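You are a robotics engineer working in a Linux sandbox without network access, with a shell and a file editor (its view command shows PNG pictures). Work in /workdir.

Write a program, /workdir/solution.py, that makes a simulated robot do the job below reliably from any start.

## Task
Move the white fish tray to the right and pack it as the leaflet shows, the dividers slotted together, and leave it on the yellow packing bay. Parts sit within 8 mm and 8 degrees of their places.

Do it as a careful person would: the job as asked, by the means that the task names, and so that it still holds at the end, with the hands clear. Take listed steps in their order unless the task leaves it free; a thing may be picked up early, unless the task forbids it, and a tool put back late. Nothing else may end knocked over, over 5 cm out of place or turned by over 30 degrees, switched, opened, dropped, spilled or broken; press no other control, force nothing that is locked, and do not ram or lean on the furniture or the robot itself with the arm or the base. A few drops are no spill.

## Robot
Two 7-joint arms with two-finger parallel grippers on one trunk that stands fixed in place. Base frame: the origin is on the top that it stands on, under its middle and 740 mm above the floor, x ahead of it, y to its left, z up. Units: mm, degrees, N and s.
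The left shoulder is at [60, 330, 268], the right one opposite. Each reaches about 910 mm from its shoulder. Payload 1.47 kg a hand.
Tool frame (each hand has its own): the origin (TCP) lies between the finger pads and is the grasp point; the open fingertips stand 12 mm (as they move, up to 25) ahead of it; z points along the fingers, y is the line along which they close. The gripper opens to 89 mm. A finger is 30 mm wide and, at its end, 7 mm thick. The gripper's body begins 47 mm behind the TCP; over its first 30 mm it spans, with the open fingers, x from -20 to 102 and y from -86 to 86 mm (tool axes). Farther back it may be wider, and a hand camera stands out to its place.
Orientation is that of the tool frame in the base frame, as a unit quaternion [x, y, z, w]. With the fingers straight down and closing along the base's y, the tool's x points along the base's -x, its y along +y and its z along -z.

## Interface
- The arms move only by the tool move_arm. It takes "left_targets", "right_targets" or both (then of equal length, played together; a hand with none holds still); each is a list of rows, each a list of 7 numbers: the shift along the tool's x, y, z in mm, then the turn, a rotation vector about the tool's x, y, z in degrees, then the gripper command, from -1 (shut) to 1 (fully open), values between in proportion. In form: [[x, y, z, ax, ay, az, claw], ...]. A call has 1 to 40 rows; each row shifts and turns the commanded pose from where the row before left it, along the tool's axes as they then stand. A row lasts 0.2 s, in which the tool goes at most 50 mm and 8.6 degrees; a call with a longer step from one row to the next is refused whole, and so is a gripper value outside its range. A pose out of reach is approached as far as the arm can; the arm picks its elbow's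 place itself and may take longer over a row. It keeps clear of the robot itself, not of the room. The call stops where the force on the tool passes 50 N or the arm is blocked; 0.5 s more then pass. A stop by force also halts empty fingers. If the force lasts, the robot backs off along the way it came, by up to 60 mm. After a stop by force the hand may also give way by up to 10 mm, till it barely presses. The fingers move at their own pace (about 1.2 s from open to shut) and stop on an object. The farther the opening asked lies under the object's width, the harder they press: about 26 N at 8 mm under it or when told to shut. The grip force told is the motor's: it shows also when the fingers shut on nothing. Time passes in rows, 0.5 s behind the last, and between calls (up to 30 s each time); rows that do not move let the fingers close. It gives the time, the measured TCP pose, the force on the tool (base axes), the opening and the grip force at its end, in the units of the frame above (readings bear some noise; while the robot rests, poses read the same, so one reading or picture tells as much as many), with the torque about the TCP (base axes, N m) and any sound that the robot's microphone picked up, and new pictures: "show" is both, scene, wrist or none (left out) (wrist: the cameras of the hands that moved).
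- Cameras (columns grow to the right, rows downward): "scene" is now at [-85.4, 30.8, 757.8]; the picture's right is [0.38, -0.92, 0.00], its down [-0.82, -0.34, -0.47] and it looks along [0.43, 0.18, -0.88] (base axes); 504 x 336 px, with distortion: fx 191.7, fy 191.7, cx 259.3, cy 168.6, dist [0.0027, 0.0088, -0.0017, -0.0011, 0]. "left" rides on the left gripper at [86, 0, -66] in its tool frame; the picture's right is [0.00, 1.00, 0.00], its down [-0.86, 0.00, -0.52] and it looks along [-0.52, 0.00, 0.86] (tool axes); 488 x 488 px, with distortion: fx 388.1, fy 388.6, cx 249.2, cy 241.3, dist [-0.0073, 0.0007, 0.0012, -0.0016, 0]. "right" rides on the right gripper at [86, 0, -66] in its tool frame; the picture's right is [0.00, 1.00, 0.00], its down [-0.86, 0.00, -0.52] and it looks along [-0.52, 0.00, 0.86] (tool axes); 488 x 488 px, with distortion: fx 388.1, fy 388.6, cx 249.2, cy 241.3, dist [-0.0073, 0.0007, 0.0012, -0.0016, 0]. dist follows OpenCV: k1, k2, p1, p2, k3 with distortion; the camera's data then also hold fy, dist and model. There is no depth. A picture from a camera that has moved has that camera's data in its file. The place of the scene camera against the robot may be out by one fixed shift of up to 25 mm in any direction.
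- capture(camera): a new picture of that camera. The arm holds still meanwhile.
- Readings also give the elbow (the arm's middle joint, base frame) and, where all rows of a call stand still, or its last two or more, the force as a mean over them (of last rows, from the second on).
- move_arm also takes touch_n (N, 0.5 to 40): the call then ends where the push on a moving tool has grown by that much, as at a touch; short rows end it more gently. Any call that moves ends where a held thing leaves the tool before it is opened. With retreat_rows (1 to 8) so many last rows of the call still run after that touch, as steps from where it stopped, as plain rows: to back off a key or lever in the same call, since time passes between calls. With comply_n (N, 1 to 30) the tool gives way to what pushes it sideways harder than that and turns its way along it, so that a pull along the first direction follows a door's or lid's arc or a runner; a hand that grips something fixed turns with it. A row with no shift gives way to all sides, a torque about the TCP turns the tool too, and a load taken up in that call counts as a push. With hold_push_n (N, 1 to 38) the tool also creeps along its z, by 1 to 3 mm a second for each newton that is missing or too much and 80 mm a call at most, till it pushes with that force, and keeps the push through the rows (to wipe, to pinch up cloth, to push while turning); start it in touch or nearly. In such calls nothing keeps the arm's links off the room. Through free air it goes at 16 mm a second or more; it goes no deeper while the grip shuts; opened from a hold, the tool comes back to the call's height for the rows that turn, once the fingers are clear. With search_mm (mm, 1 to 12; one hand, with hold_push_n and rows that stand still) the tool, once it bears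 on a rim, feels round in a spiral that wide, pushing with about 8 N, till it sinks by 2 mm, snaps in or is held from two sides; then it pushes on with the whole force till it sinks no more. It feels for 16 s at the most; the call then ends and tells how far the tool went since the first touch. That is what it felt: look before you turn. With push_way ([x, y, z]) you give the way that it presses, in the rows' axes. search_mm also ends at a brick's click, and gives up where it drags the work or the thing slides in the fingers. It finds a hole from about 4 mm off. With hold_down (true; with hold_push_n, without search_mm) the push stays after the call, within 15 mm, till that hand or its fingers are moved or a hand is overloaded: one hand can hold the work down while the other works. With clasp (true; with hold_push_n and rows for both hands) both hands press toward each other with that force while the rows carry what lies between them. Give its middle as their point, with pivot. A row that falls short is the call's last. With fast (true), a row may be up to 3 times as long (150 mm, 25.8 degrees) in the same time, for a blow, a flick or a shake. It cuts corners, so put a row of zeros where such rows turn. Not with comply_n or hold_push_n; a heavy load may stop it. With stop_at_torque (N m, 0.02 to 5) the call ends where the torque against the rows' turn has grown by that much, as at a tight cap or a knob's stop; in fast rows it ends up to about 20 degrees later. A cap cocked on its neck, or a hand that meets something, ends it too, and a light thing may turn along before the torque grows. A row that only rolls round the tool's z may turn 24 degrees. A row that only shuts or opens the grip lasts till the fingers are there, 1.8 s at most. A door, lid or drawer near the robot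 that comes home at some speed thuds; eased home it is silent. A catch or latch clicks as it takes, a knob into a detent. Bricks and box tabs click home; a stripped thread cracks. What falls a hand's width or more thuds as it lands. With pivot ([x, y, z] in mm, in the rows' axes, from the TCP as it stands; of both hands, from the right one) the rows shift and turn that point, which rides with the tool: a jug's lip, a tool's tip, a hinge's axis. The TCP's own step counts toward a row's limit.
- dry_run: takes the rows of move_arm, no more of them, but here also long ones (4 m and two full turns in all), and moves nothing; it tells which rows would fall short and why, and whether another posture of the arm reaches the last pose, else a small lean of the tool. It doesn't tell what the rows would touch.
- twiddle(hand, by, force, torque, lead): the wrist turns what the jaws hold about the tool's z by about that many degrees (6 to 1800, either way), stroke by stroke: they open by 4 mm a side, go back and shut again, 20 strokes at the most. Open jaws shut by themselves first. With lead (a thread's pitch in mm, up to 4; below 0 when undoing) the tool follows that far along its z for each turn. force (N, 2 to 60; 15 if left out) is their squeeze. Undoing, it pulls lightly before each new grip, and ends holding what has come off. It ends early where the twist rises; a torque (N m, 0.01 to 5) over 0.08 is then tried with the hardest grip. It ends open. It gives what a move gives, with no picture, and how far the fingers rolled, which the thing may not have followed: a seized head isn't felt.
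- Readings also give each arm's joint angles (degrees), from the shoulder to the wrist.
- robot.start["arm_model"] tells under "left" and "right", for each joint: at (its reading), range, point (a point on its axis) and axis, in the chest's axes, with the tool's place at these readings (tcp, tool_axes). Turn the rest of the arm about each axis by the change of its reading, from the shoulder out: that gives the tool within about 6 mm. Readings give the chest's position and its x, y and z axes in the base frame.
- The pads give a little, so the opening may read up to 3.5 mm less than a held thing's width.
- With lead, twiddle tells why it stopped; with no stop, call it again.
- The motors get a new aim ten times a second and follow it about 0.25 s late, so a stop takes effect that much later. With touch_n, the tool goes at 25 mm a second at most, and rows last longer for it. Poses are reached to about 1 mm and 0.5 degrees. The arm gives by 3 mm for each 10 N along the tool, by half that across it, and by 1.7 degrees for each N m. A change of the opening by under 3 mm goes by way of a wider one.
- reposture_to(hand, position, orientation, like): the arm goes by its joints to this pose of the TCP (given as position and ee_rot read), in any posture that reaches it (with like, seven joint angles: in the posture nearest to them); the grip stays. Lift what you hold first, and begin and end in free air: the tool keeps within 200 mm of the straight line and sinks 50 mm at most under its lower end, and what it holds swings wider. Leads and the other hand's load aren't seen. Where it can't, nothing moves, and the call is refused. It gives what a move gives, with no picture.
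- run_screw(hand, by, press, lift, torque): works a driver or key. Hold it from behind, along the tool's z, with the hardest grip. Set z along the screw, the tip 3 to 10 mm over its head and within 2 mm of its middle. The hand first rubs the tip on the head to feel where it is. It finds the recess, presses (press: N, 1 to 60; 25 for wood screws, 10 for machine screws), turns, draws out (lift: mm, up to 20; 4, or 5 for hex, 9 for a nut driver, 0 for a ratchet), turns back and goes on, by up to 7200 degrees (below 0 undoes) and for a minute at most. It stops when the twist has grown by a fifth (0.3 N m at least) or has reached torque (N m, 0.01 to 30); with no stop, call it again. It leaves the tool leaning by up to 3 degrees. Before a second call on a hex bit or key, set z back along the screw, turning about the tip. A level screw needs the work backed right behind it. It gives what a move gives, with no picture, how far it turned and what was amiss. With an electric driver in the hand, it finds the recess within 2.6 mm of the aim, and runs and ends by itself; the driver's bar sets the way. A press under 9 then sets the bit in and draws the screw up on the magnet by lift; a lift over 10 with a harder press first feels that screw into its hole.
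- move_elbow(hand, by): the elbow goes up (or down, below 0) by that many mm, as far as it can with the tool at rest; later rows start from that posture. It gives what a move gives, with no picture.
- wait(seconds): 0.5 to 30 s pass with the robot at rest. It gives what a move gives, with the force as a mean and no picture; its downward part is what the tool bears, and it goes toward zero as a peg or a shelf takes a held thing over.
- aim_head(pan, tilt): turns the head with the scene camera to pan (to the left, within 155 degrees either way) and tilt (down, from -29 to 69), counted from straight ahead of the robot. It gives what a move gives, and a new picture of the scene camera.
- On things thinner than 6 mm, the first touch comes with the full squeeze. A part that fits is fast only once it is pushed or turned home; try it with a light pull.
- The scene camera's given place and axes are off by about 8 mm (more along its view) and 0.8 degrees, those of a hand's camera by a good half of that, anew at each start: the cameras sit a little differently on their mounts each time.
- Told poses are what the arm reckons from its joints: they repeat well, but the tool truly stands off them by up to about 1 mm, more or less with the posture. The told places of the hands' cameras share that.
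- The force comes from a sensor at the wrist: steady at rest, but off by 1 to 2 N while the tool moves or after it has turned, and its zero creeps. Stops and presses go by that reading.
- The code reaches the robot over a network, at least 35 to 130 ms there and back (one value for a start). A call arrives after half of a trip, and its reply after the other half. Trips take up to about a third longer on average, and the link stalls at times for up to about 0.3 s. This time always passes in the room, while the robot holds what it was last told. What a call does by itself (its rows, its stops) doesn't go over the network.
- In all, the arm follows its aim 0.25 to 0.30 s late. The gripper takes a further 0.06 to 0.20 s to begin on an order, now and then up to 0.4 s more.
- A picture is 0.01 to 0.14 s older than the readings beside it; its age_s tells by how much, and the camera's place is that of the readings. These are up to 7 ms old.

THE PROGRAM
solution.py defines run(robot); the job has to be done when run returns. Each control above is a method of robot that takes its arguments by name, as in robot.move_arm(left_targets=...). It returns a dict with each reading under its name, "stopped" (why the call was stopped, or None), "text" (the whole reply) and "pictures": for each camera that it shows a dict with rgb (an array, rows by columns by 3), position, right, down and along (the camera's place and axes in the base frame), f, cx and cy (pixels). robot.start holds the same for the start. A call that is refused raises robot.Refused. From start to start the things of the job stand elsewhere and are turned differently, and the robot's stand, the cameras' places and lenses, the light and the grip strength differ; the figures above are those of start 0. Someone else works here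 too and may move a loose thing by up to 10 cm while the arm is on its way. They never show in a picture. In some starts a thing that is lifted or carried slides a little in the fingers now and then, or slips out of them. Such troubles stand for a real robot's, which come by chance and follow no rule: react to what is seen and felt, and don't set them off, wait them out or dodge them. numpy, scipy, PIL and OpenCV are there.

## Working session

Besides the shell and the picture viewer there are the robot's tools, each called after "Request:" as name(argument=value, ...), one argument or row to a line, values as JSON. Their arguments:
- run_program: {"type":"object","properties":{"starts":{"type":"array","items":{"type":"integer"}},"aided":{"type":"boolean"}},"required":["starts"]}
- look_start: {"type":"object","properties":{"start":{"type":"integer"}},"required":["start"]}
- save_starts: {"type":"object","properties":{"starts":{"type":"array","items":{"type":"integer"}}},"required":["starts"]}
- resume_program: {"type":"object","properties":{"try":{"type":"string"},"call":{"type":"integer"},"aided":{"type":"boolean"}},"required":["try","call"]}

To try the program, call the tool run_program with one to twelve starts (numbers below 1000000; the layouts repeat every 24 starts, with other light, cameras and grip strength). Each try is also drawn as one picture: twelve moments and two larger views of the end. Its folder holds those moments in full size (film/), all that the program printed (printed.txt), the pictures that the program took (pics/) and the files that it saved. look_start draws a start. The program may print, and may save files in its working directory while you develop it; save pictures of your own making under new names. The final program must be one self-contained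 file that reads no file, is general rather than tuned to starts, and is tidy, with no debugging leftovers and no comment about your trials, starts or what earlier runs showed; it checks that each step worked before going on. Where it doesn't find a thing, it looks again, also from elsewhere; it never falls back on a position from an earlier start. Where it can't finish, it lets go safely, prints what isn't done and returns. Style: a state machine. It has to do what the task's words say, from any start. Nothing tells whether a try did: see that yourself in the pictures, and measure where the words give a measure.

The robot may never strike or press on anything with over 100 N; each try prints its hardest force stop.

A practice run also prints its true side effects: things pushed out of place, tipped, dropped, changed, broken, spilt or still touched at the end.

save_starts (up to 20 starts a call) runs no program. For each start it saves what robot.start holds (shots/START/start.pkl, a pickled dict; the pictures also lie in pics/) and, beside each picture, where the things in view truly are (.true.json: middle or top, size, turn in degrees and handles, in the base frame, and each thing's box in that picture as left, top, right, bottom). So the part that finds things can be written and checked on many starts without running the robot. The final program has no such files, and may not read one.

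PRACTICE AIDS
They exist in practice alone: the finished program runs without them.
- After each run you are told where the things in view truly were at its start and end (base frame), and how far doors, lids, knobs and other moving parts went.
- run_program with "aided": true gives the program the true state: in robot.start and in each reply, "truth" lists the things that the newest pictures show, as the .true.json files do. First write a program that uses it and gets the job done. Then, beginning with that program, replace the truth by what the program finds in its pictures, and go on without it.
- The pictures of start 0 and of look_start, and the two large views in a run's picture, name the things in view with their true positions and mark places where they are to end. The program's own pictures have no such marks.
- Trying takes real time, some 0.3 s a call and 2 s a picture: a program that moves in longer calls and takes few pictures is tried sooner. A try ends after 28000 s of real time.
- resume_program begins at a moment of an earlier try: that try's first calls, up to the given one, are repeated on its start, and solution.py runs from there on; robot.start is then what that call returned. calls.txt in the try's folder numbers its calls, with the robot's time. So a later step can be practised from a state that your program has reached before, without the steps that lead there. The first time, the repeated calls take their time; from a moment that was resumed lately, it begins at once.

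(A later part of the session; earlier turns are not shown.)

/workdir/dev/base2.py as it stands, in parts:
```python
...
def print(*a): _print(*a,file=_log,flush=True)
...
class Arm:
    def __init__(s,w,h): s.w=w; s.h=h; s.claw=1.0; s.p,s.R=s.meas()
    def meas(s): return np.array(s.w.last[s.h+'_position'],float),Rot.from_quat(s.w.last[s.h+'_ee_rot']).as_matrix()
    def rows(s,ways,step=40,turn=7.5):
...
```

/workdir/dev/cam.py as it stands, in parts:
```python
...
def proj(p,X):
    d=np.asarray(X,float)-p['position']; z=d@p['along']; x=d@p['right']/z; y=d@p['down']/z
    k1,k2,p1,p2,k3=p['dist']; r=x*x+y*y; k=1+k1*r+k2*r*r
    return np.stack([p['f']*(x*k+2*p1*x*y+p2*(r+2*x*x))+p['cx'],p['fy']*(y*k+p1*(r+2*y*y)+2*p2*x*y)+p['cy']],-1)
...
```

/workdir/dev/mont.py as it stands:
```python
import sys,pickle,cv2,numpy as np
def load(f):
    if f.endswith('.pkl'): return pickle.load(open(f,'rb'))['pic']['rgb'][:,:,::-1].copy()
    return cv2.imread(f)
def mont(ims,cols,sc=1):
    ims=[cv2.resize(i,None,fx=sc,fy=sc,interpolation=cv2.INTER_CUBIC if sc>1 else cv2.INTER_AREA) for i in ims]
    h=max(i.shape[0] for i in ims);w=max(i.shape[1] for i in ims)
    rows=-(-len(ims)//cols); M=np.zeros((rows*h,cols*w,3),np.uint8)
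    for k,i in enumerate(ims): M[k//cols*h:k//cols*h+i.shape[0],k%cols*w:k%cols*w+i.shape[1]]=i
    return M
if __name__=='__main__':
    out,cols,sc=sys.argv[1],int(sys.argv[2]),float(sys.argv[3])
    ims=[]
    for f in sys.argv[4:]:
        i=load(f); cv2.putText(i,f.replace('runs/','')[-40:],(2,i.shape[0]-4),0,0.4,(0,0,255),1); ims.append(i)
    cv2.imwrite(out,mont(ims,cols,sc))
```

View /workdir/pics/m.png

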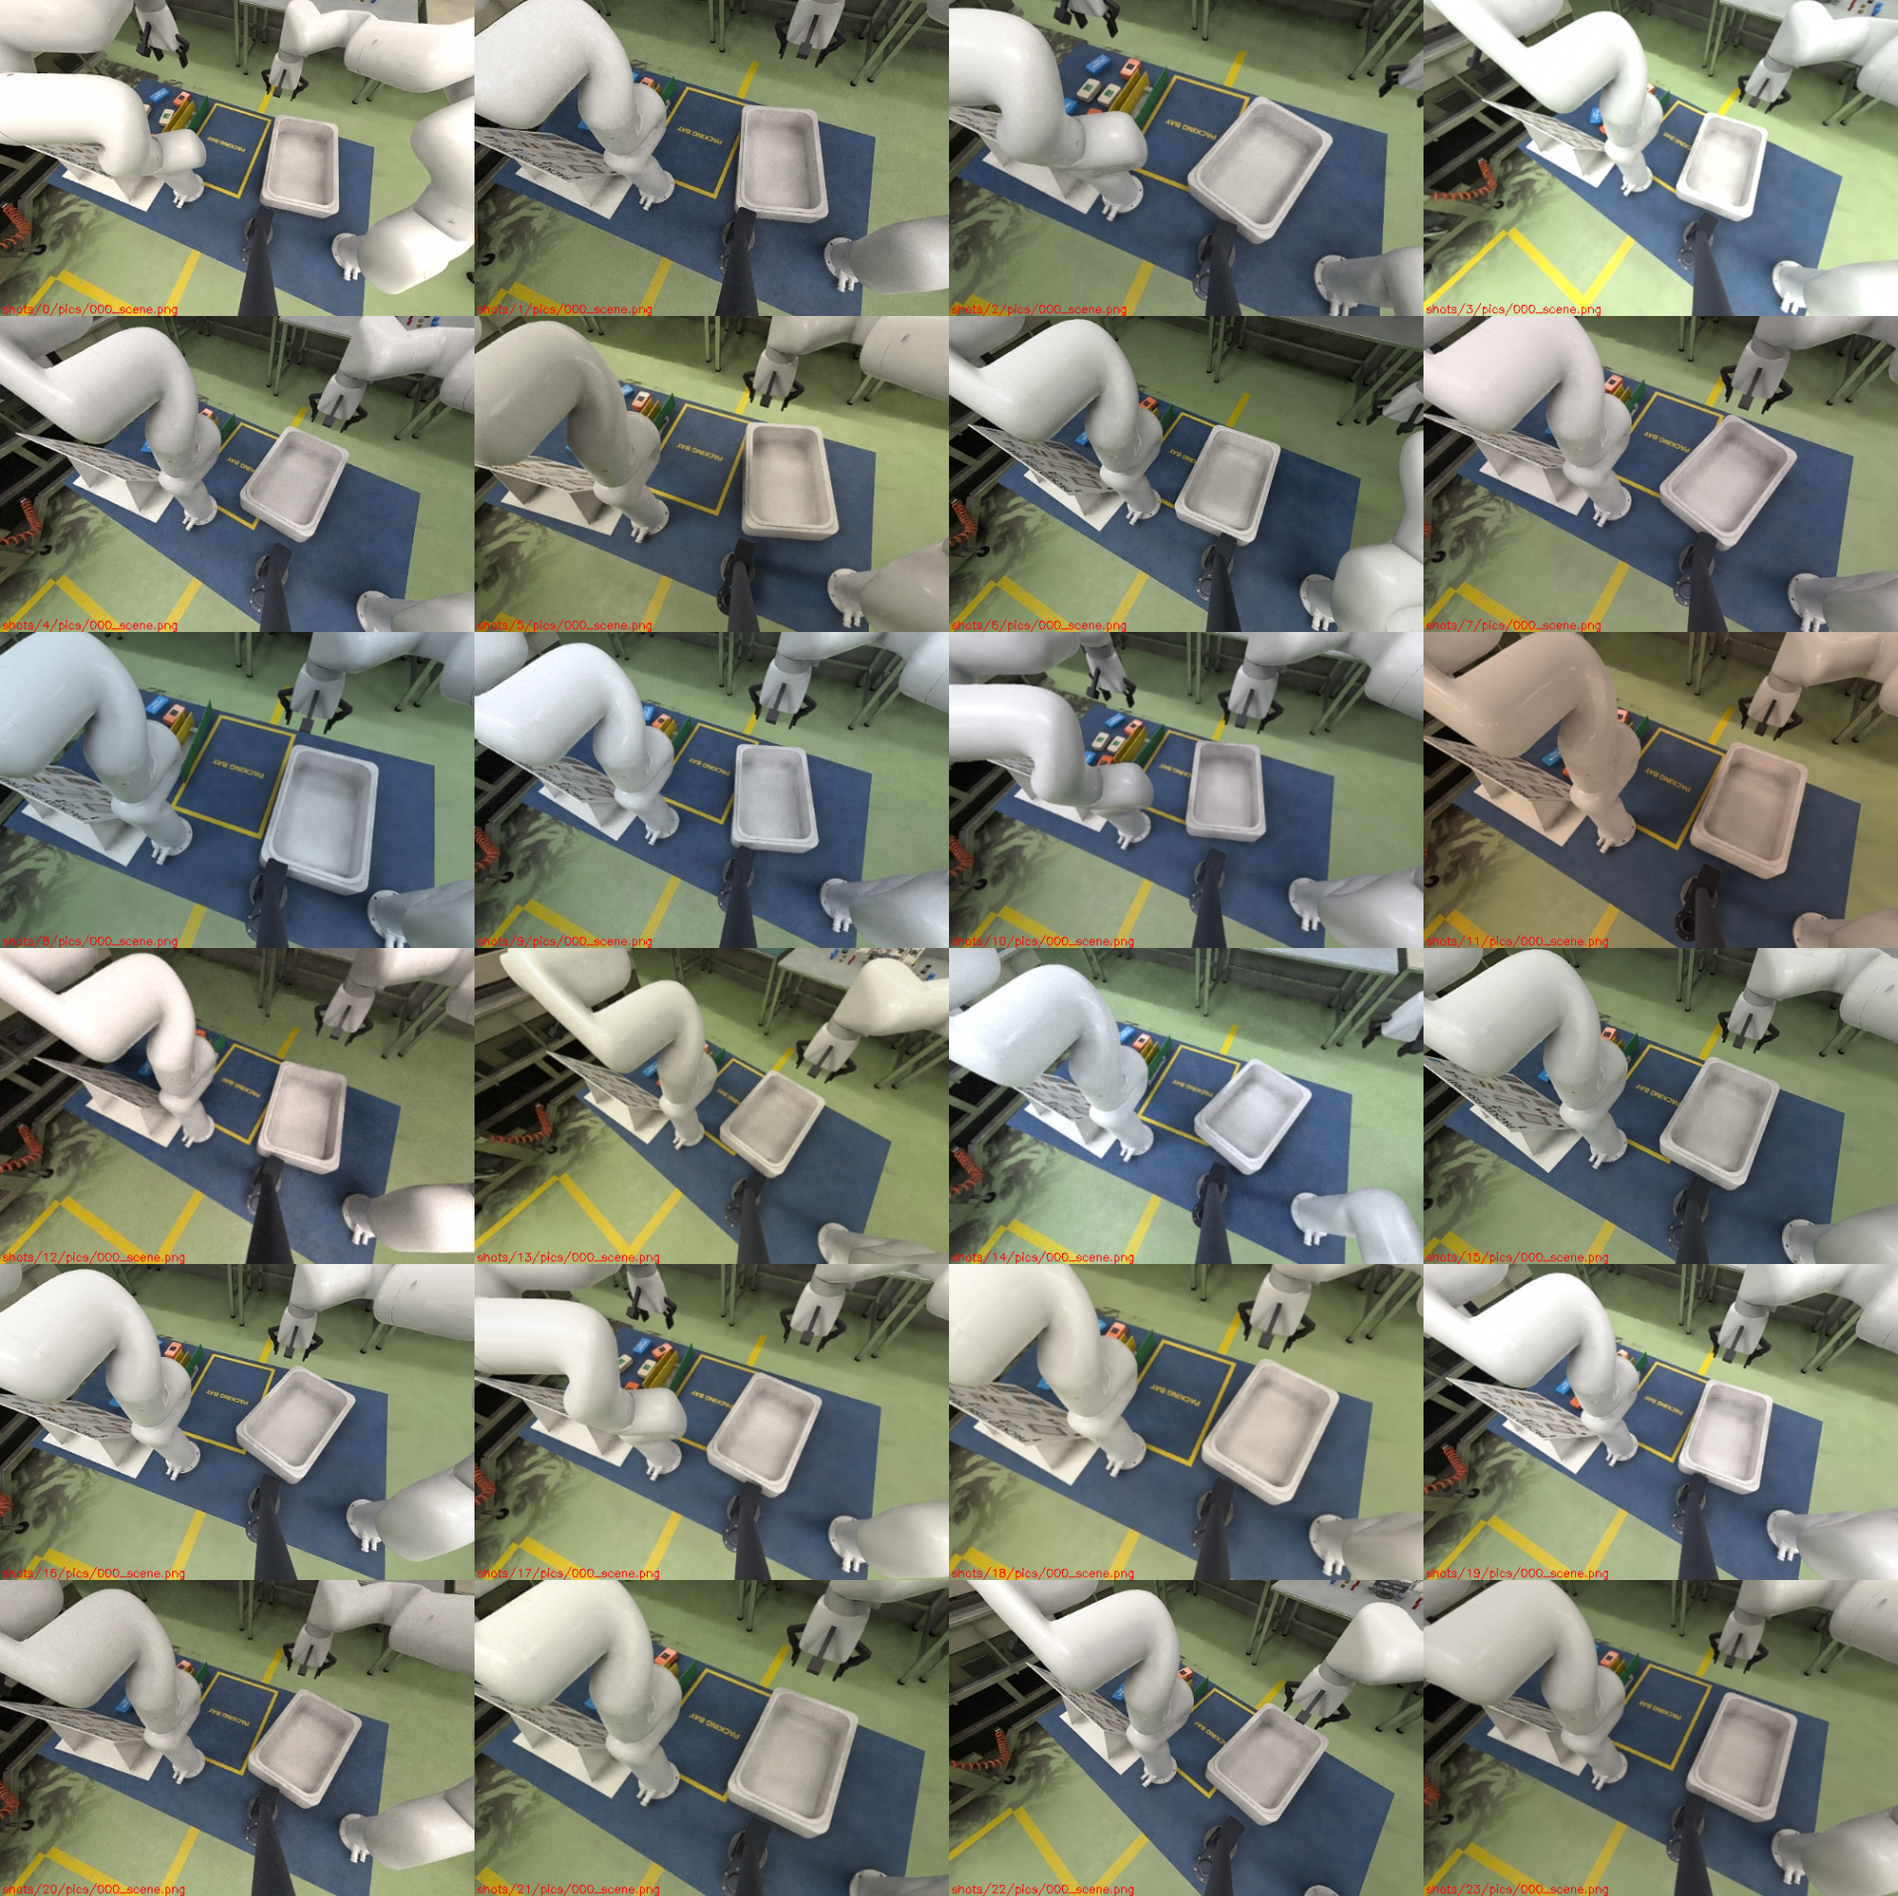

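```bash
cd /workdir; cat > dev/colstat.py <<'E'
import sys,glob,pickle,json,numpy as np,cv2
sys.path.insert(0,'dev')
from cam import proj
np.set_printoptions(precision=2,suppress=True,linewidth=200)
def rz(a):
    a=np.radians(a); return np.array([[np.cos(a),-np.sin(a),0],[np.sin(a),np.cos(a),0],[0,0,1]])
def samp(p,t,pts):
    X=np.array(t.get('centre',t.get('top')))+np.array(pts)@rz(t['yaw']).T
    u=proj(p,X).round().astype(int); h,w=p['rgb'].shape[:2]
    ok=(u[:,0]>=0)&(u[:,0]<w)&(u[:,1]>=0)&(u[:,1]<h)
    return np.median(p['rgb'][u[ok,1],u[ok,0]],0) if ok.any() else None
def f(c): return '%3d,%3d,%3d(%5.2f %5.2f)'%(*c,np.log((c[0]+4)/(c[1]+4)),np.log((c[2]+4)/(c[1]+4)))
g=lambda xs,ys,zs:[(x,y,z) for x in xs for y in ys for z in zs]
for s in range(24):
    d=pickle.load(open(f'shots/{s}/start.pkl','rb')); p=d['pictures']['scene']
    th=json.load(open(f'shots/{s}/pics/000_scene.true.json'))['things']
    t=[t for t in th if 'tray' in t['name']][0]
    a=samp(p,t,g(range(-100,100,10),range(-60,60,10),[-34])); b=samp(p,{'top':[400,-330,0],'yaw':0},g(range(-100,100,10),range(-30,30,10),[0])); c=samp(p,{'top':[1500,0,-740],'yaw':0},g(range(-100,100,10),range(-500,500,50),[0]))
    print(s,'tray',f(a),'table',f(b),'floor',f(c))
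for r in sorted(glob.glob('runs/00[67]_*')):
    d=pickle.load(open(glob.glob(r+'/snap*long_over.pkl')[0],'rb')); p=d['pic']; out=[]
    seen=set()
    for t in d['truth']:
        n=t['name'].split()[-2]
        if n in seen: continue
        seen.add(n)
        pts={'salmon':g([-38,-34,-30,30,34,38],range(-15,15,3),[15]),'cod':g([-38,-34,-30,30,34,38],range(-15,15,3),[15]),'ice':g(range(-40,40,4),[-20,20],[12]),'short':g(range(-90,90,5),[0],[35]),'long':g(range(-150,150,5),[0],[30]),'fish':g(range(-100,100,5),[-118,118],[55])}.get(n)
        if pts: out.append(n+' '+f(samp(p,t,pts)))
    print(r[5:],' '.join(out))
E
sed -i "s/n=t\['name'\].split()\[-2\]/n=(['x']+t['name'].split())[-2]/" dev/colstat.py; python3 dev/colstat.py
```

```text
0 tray 211,201,191( 0.05 -0.05) table  75, 93,118(-0.21  0.23) floor 160,171,121(-0.06 -0.34)
1 tray 196,188,182( 0.04 -0.03) table  62, 77,100(-0.20  0.25) floor 140,152,109(-0.08 -0.32)
2 tray 206,200,194( 0.03 -0.03) table  65, 83,108(-0.23  0.25) floor 153,167,120(-0.09 -0.32)
3 tray 255,255,248( 0.00 -0.03) table  91,117,150(-0.24  0.24) floor 201,224,162(-0.11 -0.32)
4 tray 193,186,181( 0.04 -0.03) table  60, 77,103(-0.24  0.28) floor 148,160,116(-0.08 -0.31)
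5 tray 198,189,172( 0.05 -0.09) table  72, 88,105(-0.19  0.17) floor 183,193,134(-0.05 -0.36)
6 tray 166,162,156( 0.02 -0.04) table  46, 63, 85(-0.29  0.28) floor 102,115, 80(-0.12 -0.35)
7 tray 205,194,191( 0.05 -0.02) table  64, 80,106(-0.21  0.27) floor 157,167,125(-0.06 -0.28)
8 tray 174,183,189(-0.05  0.03) table  56, 78,110(-0.31  0.33) floor 116,133,115(-0.13 -0.14)
9 tray 182,185,188(-0.02  0.02) table  59, 80,112(-0.28  0.32) floor 142,161,123(-0.12 -0.26)
10 tray 190,186,188( 0.02  0.01) table  58, 76,104(-0.25  0.30) floor 148,164,124(-0.10 -0.27)
11 tray 160,137,121( 0.15 -0.12) table  61, 67, 80(-0.10  0.16) floor 148,141, 91( 0.05 -0.42)
12 tray 218,202,194( 0.07 -0.04) table  54, 68, 90(-0.22  0.27) floor 115,120, 83(-0.05 -0.36)
13 tray 183,176,156( 0.04 -0.12) table  64, 81, 96(-0.22  0.16) floor 147,159,102(-0.08 -0.43)
14 tray 208,212,218(-0.02  0.03) table  74, 99,138(-0.28  0.32) floor 173,197,156(-0.13 -0.23)
15 tray 175,172,165( 0.02 -0.04) table  57, 75, 97(-0.26  0.25) floor 124,134, 92(-0.08 -0.36)
16 tray 206,200,193( 0.03 -0.03) table  67, 84,110(-0.21  0.26) floor 154,167,120(-0.08 -0.32)
17 tray 211,202,190( 0.04 -0.06) table  66, 83,106(-0.22  0.23) floor 155,168,117(-0.08 -0.35)
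18 tray 211,201,187( 0.05 -0.07) table  69, 87,108(-0.22  0.21) floor 156,167,114(-0.07 -0.37)
19 tray 231,225,221( 0.03 -0.02) table  79, 98,129(-0.21  0.27) floor 188,203,152(-0.08 -0.28)
20 tray 197,187,177( 0.05 -0.05) table  64, 79,101(-0.20  0.24) floor 131,139, 95(-0.06 -0.37)
21 tray 184,178,164( 0.03 -0.08) table  57, 73, 91(-0.23  0.21) floor 133,145, 96(-0.08 -0.40)
22 tray 182,175,167( 0.04 -0.04) table  59, 76, 99(-0.24  0.25) floor 131,134, 95(-0.03 -0.33)
23 tray 180,172,162( 0.04 -0.06) table  57, 73, 93(-0.23  0.23) floor 137,147,103(-0.07 -0.34)Traceback (most recent call last):
  File "/workdir/dev/colstat.py", line 28, in <module>
    if pts: out.append(n+' '+f(samp(p,t,pts)))
                             ~^^^^^^^^^^^^^^^
  File "/workdir/dev/colstat.py", line 12, in f
    def f(c): return '%3d,%3d,%3d(%5.2f %5.2f)'%(*c,np.log((c[0]+4)/(c[1]+4)),np.log((c[2]+4)/(c[1]+4)))
                                                ^^^^^^^^^^^^^^^^^^^^^^^^^^^^^^^^^^^^^^^^^^^^^^^^^^^^^^^^
TypeError: Value after * must be an iterable, not NoneType
```

```bash
cd /workdir; sed -i "s/    if pts: out/    if pts and samp(p,t,pts) is not None: out/" dev/colstat.py; python3 dev/colstat.py | tail -7;  python3 dev/mont.py pics/m.png 4 1 runs/007_start{0,14}/snap0{33,34,41,42}*.pkl runs/007_start{0,3}/snap*end.pkl runs/007_start14/snap00[58]*.pkl
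```

```text
006_start1 long  74, 87,110(-0.15  0.23) short  99, 88, 53( 0.12 -0.48) salmon 249,112, 55( 0.78 -0.67) ice  94,153,204(-0.47  0.28)
007_start0 fish 209,210,210(-0.00 -0.00) long  75,127, 92(-0.51 -0.31) short 199,176, 75( 0.12 -0.82) salmon 208,102, 57( 0.69 -0.55) cod 197,190,169( 0.04 -0.11) ice  51,123,183(-0.84  0.38)
007_start11 fish 235,226,215( 0.04 -0.05) long  62, 97, 68(-0.43 -0.33) short 118, 99, 46( 0.17 -0.71) salmon 238,118, 81( 0.68 -0.36) cod 249,230,198( 0.08 -0.15) ice  70,107,141(-0.41  0.26)
007_start14 fish 255,255,255( 0.00  0.00) long  98,188,139(-0.63 -0.29) short 255,254,103( 0.00 -0.88) salmon 250,161,103( 0.43 -0.43) cod 255,255,255( 0.00  0.00) ice  95,209,255(-0.77  0.20)
007_start2 fish 101,101, 93(-0.00 -0.08) long  61,106, 75(-0.52 -0.32) short 165,142, 64( 0.14 -0.77) salmon 219,109, 63( 0.68 -0.52) cod 202,191,167( 0.05 -0.13) ice  51,117,171(-0.78  0.37)
007_start3 fish 248,244,236( 0.02 -0.03) long  78,133, 93(-0.51 -0.35) short 218,192, 83( 0.12 -0.81) salmon 245,125, 70( 0.65 -0.56) cod 233,221,192( 0.05 -0.14) ice  68,154,214(-0.78  0.32)
007_start8 fish 236,226,224( 0.04 -0.01) long  49, 58, 45(-0.16 -0.23) short 132,127,115( 0.04 -0.10) salmon 233,104, 57( 0.78 -0.58) cod 232,214,192( 0.08 -0.11) ice  46,105,154(-0.78  0.37)
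```

View /workdir/pics/m.png

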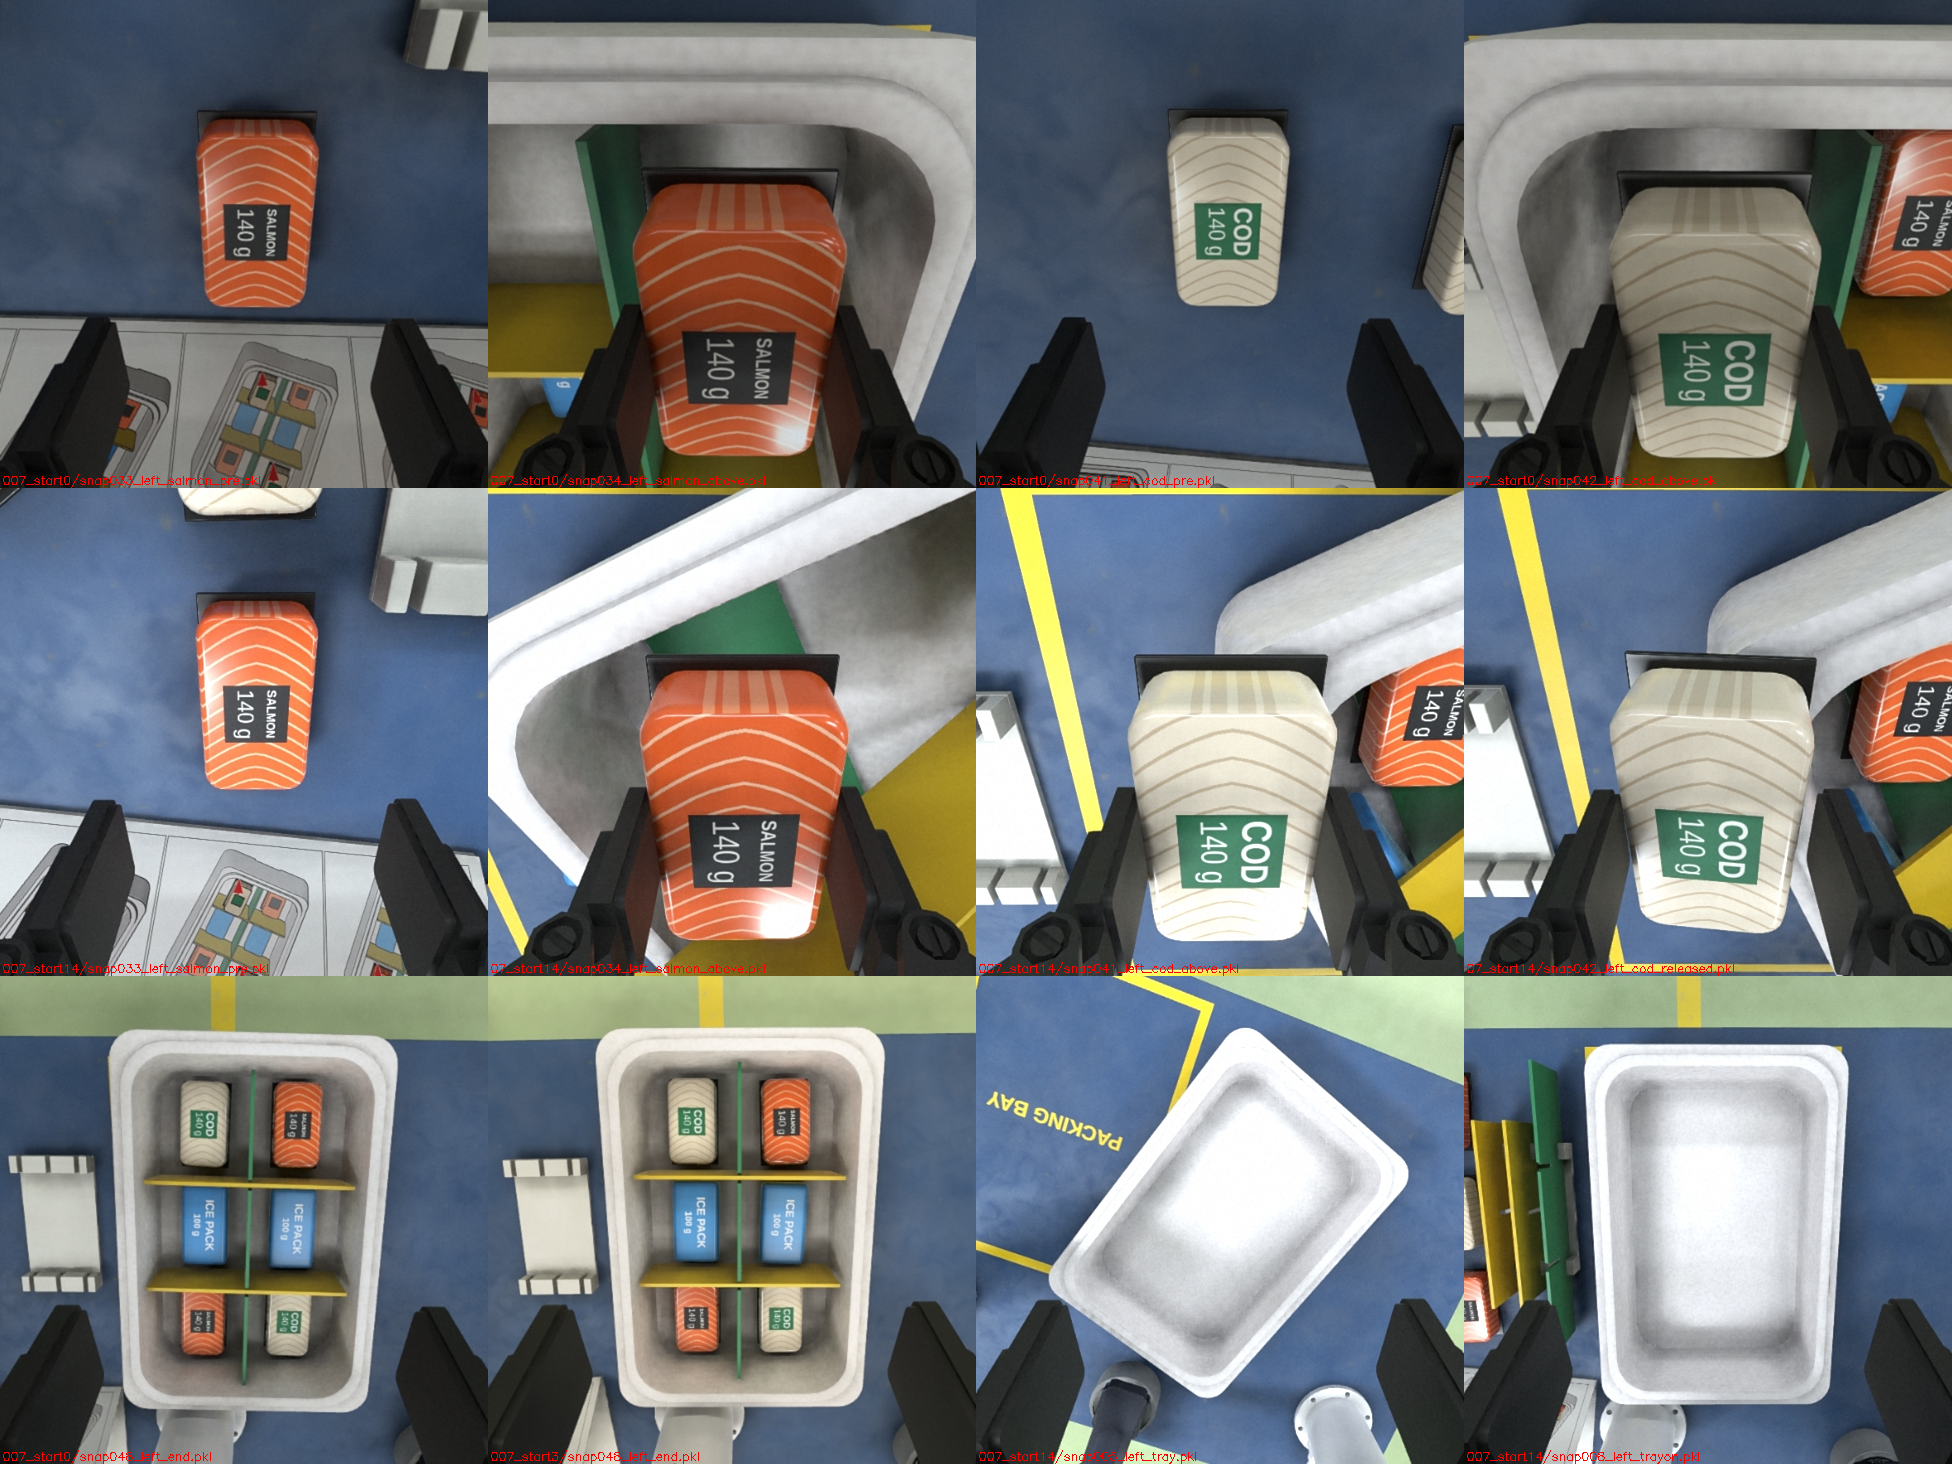

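```bash
cd /workdir; mkdir -p src; cat > src/a_vision.py <<'E'
"""Slide the fish tray onto the packing bay and pack it as the leaflet shows.

Units are mm, degrees and N. Things are found by fitting their outlines to colour edges.
"""
import itertools
import math

import cv2
import numpy as np
from scipy.optimize import least_squares
from scipy.spatial.transform import Rotation

UP = np.array([0.0, 0.0, 1.0])


# ---------------------------------------------------------------- geometry

class Pose:
    """A rigid frame: origin p and axes R."""

    def __init__(self, p=(0, 0, 0), R=np.eye(3)):
        self.p, self.R = np.array(p, float), np.array(R, float)

    def __matmul__(self, other):
        return Pose(self(other.p), self.R @ other.R)

    def __call__(self, points):
        return np.asarray(points, float) @ self.R.T + self.p

    def __add__(self, shift):
        return Pose(self.p + shift, self.R)

    def inverse(self):
        return Pose(-self.p @ self.R, self.R.T)

    def nudged(self, step):
        """This frame after a shift and a rotation vector in its own axes."""
        return self @ Pose(step[:3], cv2.Rodrigues(np.radians(np.array(step[3:], float)))[0])

    def step_to(self, other):
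        step = self.inverse() @ other
        return np.r_[step.p, Rotation.from_matrix(step.R).as_rotvec(degrees=True)]

    def at_height(self, z):
        return Pose([*self.p[:2], z], self.R)

    @property
    def yaw(self):
        return math.degrees(math.atan2(self.R[1, 0], self.R[0, 0]))


def place(x=0.0, y=0.0, z=0.0, yaw=0.0, pitch=0.0, roll=0.0):
    """An upright frame; pitch raises its +x end, roll raises its +y side."""
    return Pose((x, y, z), Rotation.from_euler("ZXY", [yaw, roll, -pitch], degrees=True).as_matrix())


def ring(length, width, z, radius=0.0):
    """Points round a level rectangle with rounded corners."""
    arc = np.radians(np.linspace(0, 90, 5 if radius else 1))
    return [(sx * (length / 2 - radius + radius * math.cos(a)), sy * (width / 2 - radius + radius * math.sin(a)), z)
            for sx in (-1, 1) for sy in (-1, 1) for a in arc]


def tip_reach(opening):
    """How far the fingertips stand ahead of the TCP."""
    return math.sqrt(55 ** 2 - (opening / 2 - 9) ** 2) - 30


# ---------------------------------------------------------------- things

class Kind:
    """A kind of thing. Its frame lies under its middle, x along its length.

    outlines: (colour, corners of a convex solid, 1 if the colour is inside it or -1 if around it).
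    levels: heights at which its footprint shows the first outline's colour.
    """

    def __init__(self, name, size, levels, *outlines):
        self.name, self.size, self.levels = name, size, levels
        self.outlines = [(colour, np.array(points, float), side) for colour, points, side in outlines]


TAPE = 12.0
FILLET = ring(94, 52, 3, 10) + ring(94, 52, 24, 10) + ring(86, 44, 30, 8)
BAY = Kind("packing bay", (444, 320, 0), [0],
           ("yellow", ring(444, 320, 0), 1), ("yellow", ring(444 - 2 * TAPE, 320 - 2 * TAPE, 0), -1))
TRAY = Kind("fish tray", (400, 275, 110), [100],
            ("white", ring(400, 275, 0, 25) + ring(400, 275, 100, 25) + ring(379, 252, 110, 35), 1))
LONG = Kind("long divider", (344, 4, 70), [25, 64], ("green", ring(344, 4, 0) + ring(344, 4, 70), 1))
SHORT = Kind("short divider", (219, 4, 70), [25, 64], ("yellow", ring(219, 4, 0) + ring(219, 4, 70), 1))
ICE = Kind("ice pack", (98, 54, 24), [20], ("blue", ring(98, 54, 3, 6) + ring(98, 54, 21, 6), 1))
SALMON = Kind("salmon portion", (98, 52, 30), [24], ("orange", FILLET, 1))
COD = Kind("cod portion", (98, 52, 30), [24], ("cream", FILLET, 1), ("green", ring(33, 28, 30), 1))


# ---------------------------------------------------------------- vision

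TABLE_CHROMA = np.array([-0.25, 0.28])
ON_LEVEL = (50, 50, 0, 0, 0, 30)


def sample(image, pixels):
    pixels = pixels.astype(np.float32)
    return cv2.remap(image, pixels[..., 0], pixels[..., 1], cv2.INTER_LINEAR)


class Camera:
    """What is learnt about a camera: how it sits on its mount, and its colour cast."""

    def __init__(self):
        self.mount = np.zeros(6)
        self.cast = None


class Picture:
    def __init__(self, data, camera, opening=None):
        self.data, self.camera = data, camera
        axes = np.column_stack([data["right"], data["down"], data["along"]])
        self.told = Pose(data["position"], Rotation.from_matrix(axes).as_matrix())
        self.rgb = cv2.GaussianBlur(np.asarray(data["rgb"], np.float32), (0, 0), 0.7)
        logs = np.log(self.rgb + 4)
        chroma = logs[..., ::2] - logs[..., 1:2]
        table = np.linalg.norm(chroma - TABLE_CHROMA, axis=2) < 0.25
        table &= self.rgb[..., 1] < 130
        if camera.cast is None and table.mean() > 0.08:
            camera.cast = np.median(chroma[table], axis=0) - TABLE_CHROMA
        self.chroma = chroma if camera.cast is None else chroma - camera.cast
        self.masks = {}
        self.clear = np.zeros(self.rgb.shape[:2], np.float32)
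        self.clear[3:-3, 3:-3] = 1
        if opening is not None:
            self.hide_fingers(opening)

    def hide_fingers(self, opening):
        tool = self.told @ HAND_CAMERA.inverse()
        for side in (-1, 1):
            finger = [(x, side * (opening / 2 + y), tip_reach(opening) + z)
                      for x in (-18, 18) for y, z in ((-2, 2), (11, 2), (18, -8), (-2, -50), (38, -50))]
            cv2.fillConvexPoly(self.clear, cv2.convexHull(self.project(tool(finger)).astype(np.int32)), 0)

    def project(self, points, mount=None):
        eye = self.told.nudged(self.camera.mount if mount is None else mount)
        ahead = (points - eye.p) @ eye.R
        x, y = np.moveaxis(np.clip(ahead[..., :2] / np.maximum(ahead[..., 2:], 1), -50, 50), -1, 0)
        k1, k2, p1, p2, k3 = self.data.get("dist", np.zeros(5))
        rr = x * x + y * y
        bent = rr < 3
        swell = rr * (k1 + rr * (k2 + rr * k3))
        u = x + bent * (x * swell + 2 * p1 * x * y + p2 * (rr + 2 * x * x))
        v = y + bent * (y * swell + 2 * p2 * x * y + p1 * (rr + 2 * y * y))
        return np.stack([self.data["f"] * u + self.data["cx"],
                         self.data.get("fy", self.data["f"]) * v + self.data["cy"]], -1)

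    def mask(self, colour):
        if colour not in self.masks:
            red, blue = self.chroma[..., 0], self.chroma[..., 1]
            light = self.rgb.max(axis=2)
            glare = self.rgb.min(axis=2) > 235
            mask = {
                "yellow": lambda: (blue < -0.5) & (red > -0.15) & (red < 0.36) & (light > 45),
                "green": lambda: (red < -0.27) & (blue < -0.08) & (light > 25),
                "orange": lambda: (red > 0.3) & (red + 0.55 * blue > 0.08) & (light > 50),
                "blue": lambda: (red < -0.42) & (blue > 0.05) & (light > 90) | (red < -0.15) & (blue > 0.1) & (light > 190),
                "white": lambda: (abs(red) < 0.12) & (abs(blue) < 0.13) & (light > 70) | glare,
                "cream": lambda: (abs(red - 0.06) < 0.13) & (abs(blue + 0.14) < 0.2) & (light > 85) | glare,
            }[colour]().astype(np.uint8)
            if colour in ("orange", "blue", "cream"):
                mask = cv2.morphologyEx(mask, cv2.MORPH_CLOSE, np.ones((5, 5), np.uint8))
                cv2.drawContours(mask, cv2.findContours(mask, cv2.RETR_EXTERNAL, cv2.CHAIN_APPROX_SIMPLE)[0], -1, 1, -1)
            self.masks[colour] = mask.astype(np.float32)
        return self.masks[colour]


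class Edges:
    """Points along one outline of a thing, matched with the colour edges of one picture."""

    def __init__(self, picture, outline, pose, reach):
        colour, corners, side = outline
        pixels = picture.project(pose(corners))
        hull = cv2.convexHull(pixels.astype(np.float32), returnPoints=False)[:, 0]
        points, normals = [], []
        for a, b in zip(hull, np.roll(hull, -1)):
            run = pixels[b] - pixels[a]
            length = np.linalg.norm(run) + 1e-6
            count = int(np.clip(length / 4, 1, 80))
            points.append(corners[a] + np.outer((np.arange(count) + 0.5) / count, corners[b] - corners[a]))
            normals.append(np.tile(side * np.array([run[1], -run[0]]) / length, (count, 1)))
        points, normals = np.vstack(points), np.vstack(normals)
        expected = picture.project(pose(points))
        offsets = np.arange(-reach - 2, reach + 2.1, 0.5)
        lines = expected[:, None] + offsets[:, None] * normals[:, None]
        rgb, inside, clear = (sample(image, lines) for image in (picture.rgb, picture.mask(colour), picture.clear))
        slope = np.linalg.norm(rgb[:, 4:-2] - rgb[:, 2:-4], axis=2)
        before, here, after = slope[:, :-2], slope[:, 1:-1], slope[:, 2:]
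        merit = here * (here >= before) * (here > after) * (here > 4)
        merit *= (inside[:, :-8] - inside[:, 8:] > 0.4) * (clear[:, 4:-4] > 0.99)
        best = np.arange(len(points)), np.argmax(merit / (1 + (offsets[4:-4] / reach) ** 2), axis=1)
        peak = 0.25 * (after - before)[best] / np.maximum((2 * here - before - after)[best], 1e-6)
        found = merit[best] > 0
        self.picture, self.points, self.normals = picture, points[found], normals[found]
        self.pixels = (expected + (offsets[4:-4][best[1]] + peak)[:, None] * normals)[found]
        self.total, self.in_view = len(points), int((clear[:, len(offsets) // 2] > 0.99).sum())

    def misses(self, pose, mount=None):
        return np.sum((self.picture.project(pose(self.points), mount) - self.pixels) * self.normals, axis=1)


class Sighting:
    """A thing as it is believed to lie. freedom: how far each of its six coordinates may be off."""

    def __init__(self, kind, pose, freedom=ON_LEVEL):
        self.kind, self.pose, self.freedom = kind, pose, np.array(freedom, float)
        self.match = self.in_view = 0.0


def fit(sightings, pictures, reaches=(14, 8, 4, 2), cameras=()):
    """Refines the sightings, and the mounts of the given cameras, till outlines and edges agree."""
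    guesses = [s.pose for s in sightings]
    scales = np.array([s.freedom for s in sightings] + [MOUNT_PLAY for _ in cameras])
    free = scales > 0

    def unpack(x):
        steps = np.zeros(scales.shape)
        steps[free] = x * scales[free]
        return [g.nudged(step) for g, step in zip(guesses, steps)], dict(zip(cameras, steps[len(guesses):]))

    def residuals(x):
        poses, mounts = unpack(x)
        misses = np.concatenate([e.misses(pose, mounts.get(e.picture.camera))
                                 for pose, group in zip(poses, edges) for e in group]) / (reach / 4)
        return np.r_[np.sign(misses) * np.sqrt(np.log1p(misses ** 2)), x]

    x = np.zeros(free.sum())
    for reach in reaches:
        edges = [[Edges(picture, outline, s.pose, reach) for outline in s.kind.outlines for picture in pictures]
                 for s in sightings]
        x = least_squares(residuals, x, method="lm", xtol=1e-4, ftol=1e-4, x_scale=1.0).x
        poses, mounts = unpack(x)
        for s, pose in zip(sightings, poses):
            s.pose = pose
        for camera, mount in mounts.items():
            camera.mount = mount
    for s, group in zip(sightings, edges):
        in_view = sum(e.in_view for e in group)
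        s.match = sum((abs(e.misses(s.pose)) < reach * 0.75).sum() for e in group) / max(in_view, 1)
        s.in_view = in_view / sum(e.total for e in group)
        s.edges = group
    return sightings[0]


def footprint(kind, yaw, cell):
    """A kernel that answers 1 to the kind's footprint, standing clear, in a view from above."""
    length, width = kind.size[0], max(kind.size[1], 1.5 * cell)
    half = math.ceil((math.hypot(length, width) / 2 + 25) / cell)
    grid = np.mgrid[-half:half + 1, -half:half + 1].T.swapaxes(0, 1) * cell @ place(yaw=yaw).R[:2, :2]
    outside = np.max(abs(grid) - [length / 2, width / 2], axis=2)
    body, around = outside < 0, (outside > 7) & (outside < 19)
    if kind is BAY:
        body, around = body & (outside > -TAPE), around | (abs(outside + TAPE + 13) < 6)
    return (body / body.sum() - around / around.sum()).astype(np.float32)


def search(kind, picture, area, yaws, count=1, base=0.0, cell=4.0):
    """The likeliest rough poses of a kind within area = (x from, x to, y from, y to)."""
    border = kind.size[0] / 2 + 40
    xs, ys = (np.arange(low - border, high + border, cell) for low, high in (area[:2], area[2:]))
    ground = np.stack(np.meshgrid(xs, ys, [base], indexing="ij"), -1)[:, :, 0]
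    mask = picture.mask(kind.outlines[0][0]) * picture.clear
    above = np.min([sample(mask, picture.project(ground + level * UP)) for level in kind.levels], axis=0)
    answers = np.array([cv2.filter2D(above, -1, footprint(kind, yaw, cell), borderType=cv2.BORDER_CONSTANT)
                        for yaw in yaws])
    best = answers.max(axis=0) * np.all((ground[..., :2] >= area[::2]) & (ground[..., :2] <= area[1::2]), axis=2)
    poses = []
    while len(poses) < count and best.max() > 0.12:
        i, j = np.unravel_index(best.argmax(), best.shape)
        poses.append(place(*ground[i, j], yaws[answers[:, i, j].argmax()]))
        near = abs(poses[-1].inverse()(ground)[..., :2]) < 0.7 * np.array(kind.size[:2]) + 15
        best[near.all(axis=2)] = 0
    return poses


HAND_CAMERA = Pose((86, 0, -66), np.array([[0, 1, 0], [-0.856, 0, -0.517], [-0.517, 0, 0.856]]).T)
MOUNT_PLAY = (3, 3, 4, 0.4, 0.4, 0.4)
E
cat > dev/vt.py <<'E'
import sys,glob,pickle,json,time
sys.path[:0]=['/workdir/src','/workdir/dev']
from a_vision import *
from mont import mont
np.set_printoptions(precision=2,suppress=True,linewidth=200)
KINDS={'bay':BAY,'tray':TRAY,'long':LONG,'short':SHORT,'ice':ICE,'salmon':SALMON,'cod':COD}
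def fold(a): return (a+90)%180-90
def load(f,cams):
    d=pickle.load(open(f,'rb')); h='left' if '_left' in f else 'right' if '_right' in f else 'scene'
    p=Picture(d['pic'],cams.setdefault(h,Camera()),d['last'].get(h+'_gripper_width')); p.truth=d['truth']; p.last=d['last']; p.f=f
    return p
def truths(truth,name):
    out=[]
    for t in truth:
        if name in t['name']:
            if 'top' in t: out.append(place(*t['top'],fold(t['yaw']+90)))
            elif t['tilt']<3: out.append(place(*t['centre'][:2],t['centre'][2]-t['size'][2]/2,fold(t['yaw'])))
    return out
def err(pose,ts):
    if not ts: return np.full(4,999.)
    t=min(ts,key=lambda t:np.linalg.norm(t.p-pose.p)); return np.r_[pose.p-t.p,fold(pose.yaw-t.yaw)]
def draw(p,ss,sc=2):
    im=cv2.resize(np.asarray(p.data['rgb'])[:,:,::-1],None,fx=sc,fy=sc,interpolation=cv2.INTER_CUBIC)
    T=lambda u:((u+.5)*sc-.5)
    for s in ss:
        for c,v,_ in s.kind.outlines:
            cv2.polylines(im,[cv2.convexHull((T(p.project(s.pose(v)))*16).astype(np.int32))],True,(255,0,255),1,cv2.LINE_AA,4)
            e=Edges(p,(c,v,_),s.pose,4)
            for u,m in zip(e.pixels,e.misses(s.pose)): cv2.circle(im,tuple((T(u)*16).astype(int)),24,(0,255,0) if abs(m)<.7 else (0,0,255),-1,cv2.LINE_AA,4)
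    return im
E
cat > dev/t1.py <<'E'
from vt import *
ims=[]
for r in sorted(glob.glob('runs/00[67]_*')):
    cams={}; t0=time.time()
    P=[load(f,cams) for f in sorted(glob.glob(r+'/snap*_bay.pkl')+glob.glob(r+'/snap*_tray.pkl'))]
    b=Sighting(BAY,search(BAY,P[0],(200,500,100,450),range(-6,7,3))[0]); t=Sighting(TRAY,search(TRAY,P[3],(150,500,-250,300),range(-40,41,5))[0])
    print(r,'coarse',err(b.pose,truths(P[0].truth,'bay')),err(t.pose,truths(P[3].truth,'tray')),cams['left'].cast,time.time()-t0)
    fit([b],P,cameras=[cams['left']]); fit([t],P[3:])
    print('   mount',cams['left'].mount,'bay',err(b.pose,truths(P[0].truth,'bay')),round(b.match,2),'tray',err(t.pose,truths(P[3].truth,'tray')),round(t.match,2),time.time()-t0)
    print('   ',np.array([np.median(e.misses(b.pose)) for e in b.edges]),np.array([np.median(abs(e.misses(b.pose))) for e in b.edges]))
    if r[-2:] in('t0','t3'): ims+=[draw(p,[b,t],1.3) for p in P[::1] if p is not P[2]]
cv2.imwrite('pics/m.png',mont(ims,3))
E
python3 dev/t1.py; python3 -c "
import pickle;d=pickle.load(open('runs/007_start0/snap002_left_bay.pkl','rb'));print({k:v for k,v in d['pic'].items() if k!='rgb'},d['last']['left_ee_rot'])"
```

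```text
{'position': array([408.6, 275.6, 471.8]), 'right': array([ 3.5e-03, -1.0e+00, -1.0e-04]), 'down': array([-0.9809, -0.0034,  0.1945]), 'along': array([-1.945e-01, -6.000e-04, -9.809e-01]), 'f': 388.1, 'cx': 249.2, 'cy': 241.3, 'fy': 388.6, 'dist': array([-0.0073,  0.0007,  0.0012, -0.0016,  0.    ]), 'model': 'radial', 'age_s': 0.047} [0.985, 0.001, 0.172, -0.001]Traceback (most recent call last):
  File "/workdir/dev/t1.py", line 6, in <module>
    b=Sighting(BAY,search(BAY,P[0],(200,500,100,450),range(-6,7,3))[0]); t=Sighting(TRAY,search(TRAY,P[3],(150,500,-250,300),range(-40,41,5))[0])
                                                                                         ~~~~~~~~~~~~~~~~~~~~~~~~~~~~~~~~~~~~~~~~~~~~~~~~~~~~^^^
IndexError: list index out of range
```

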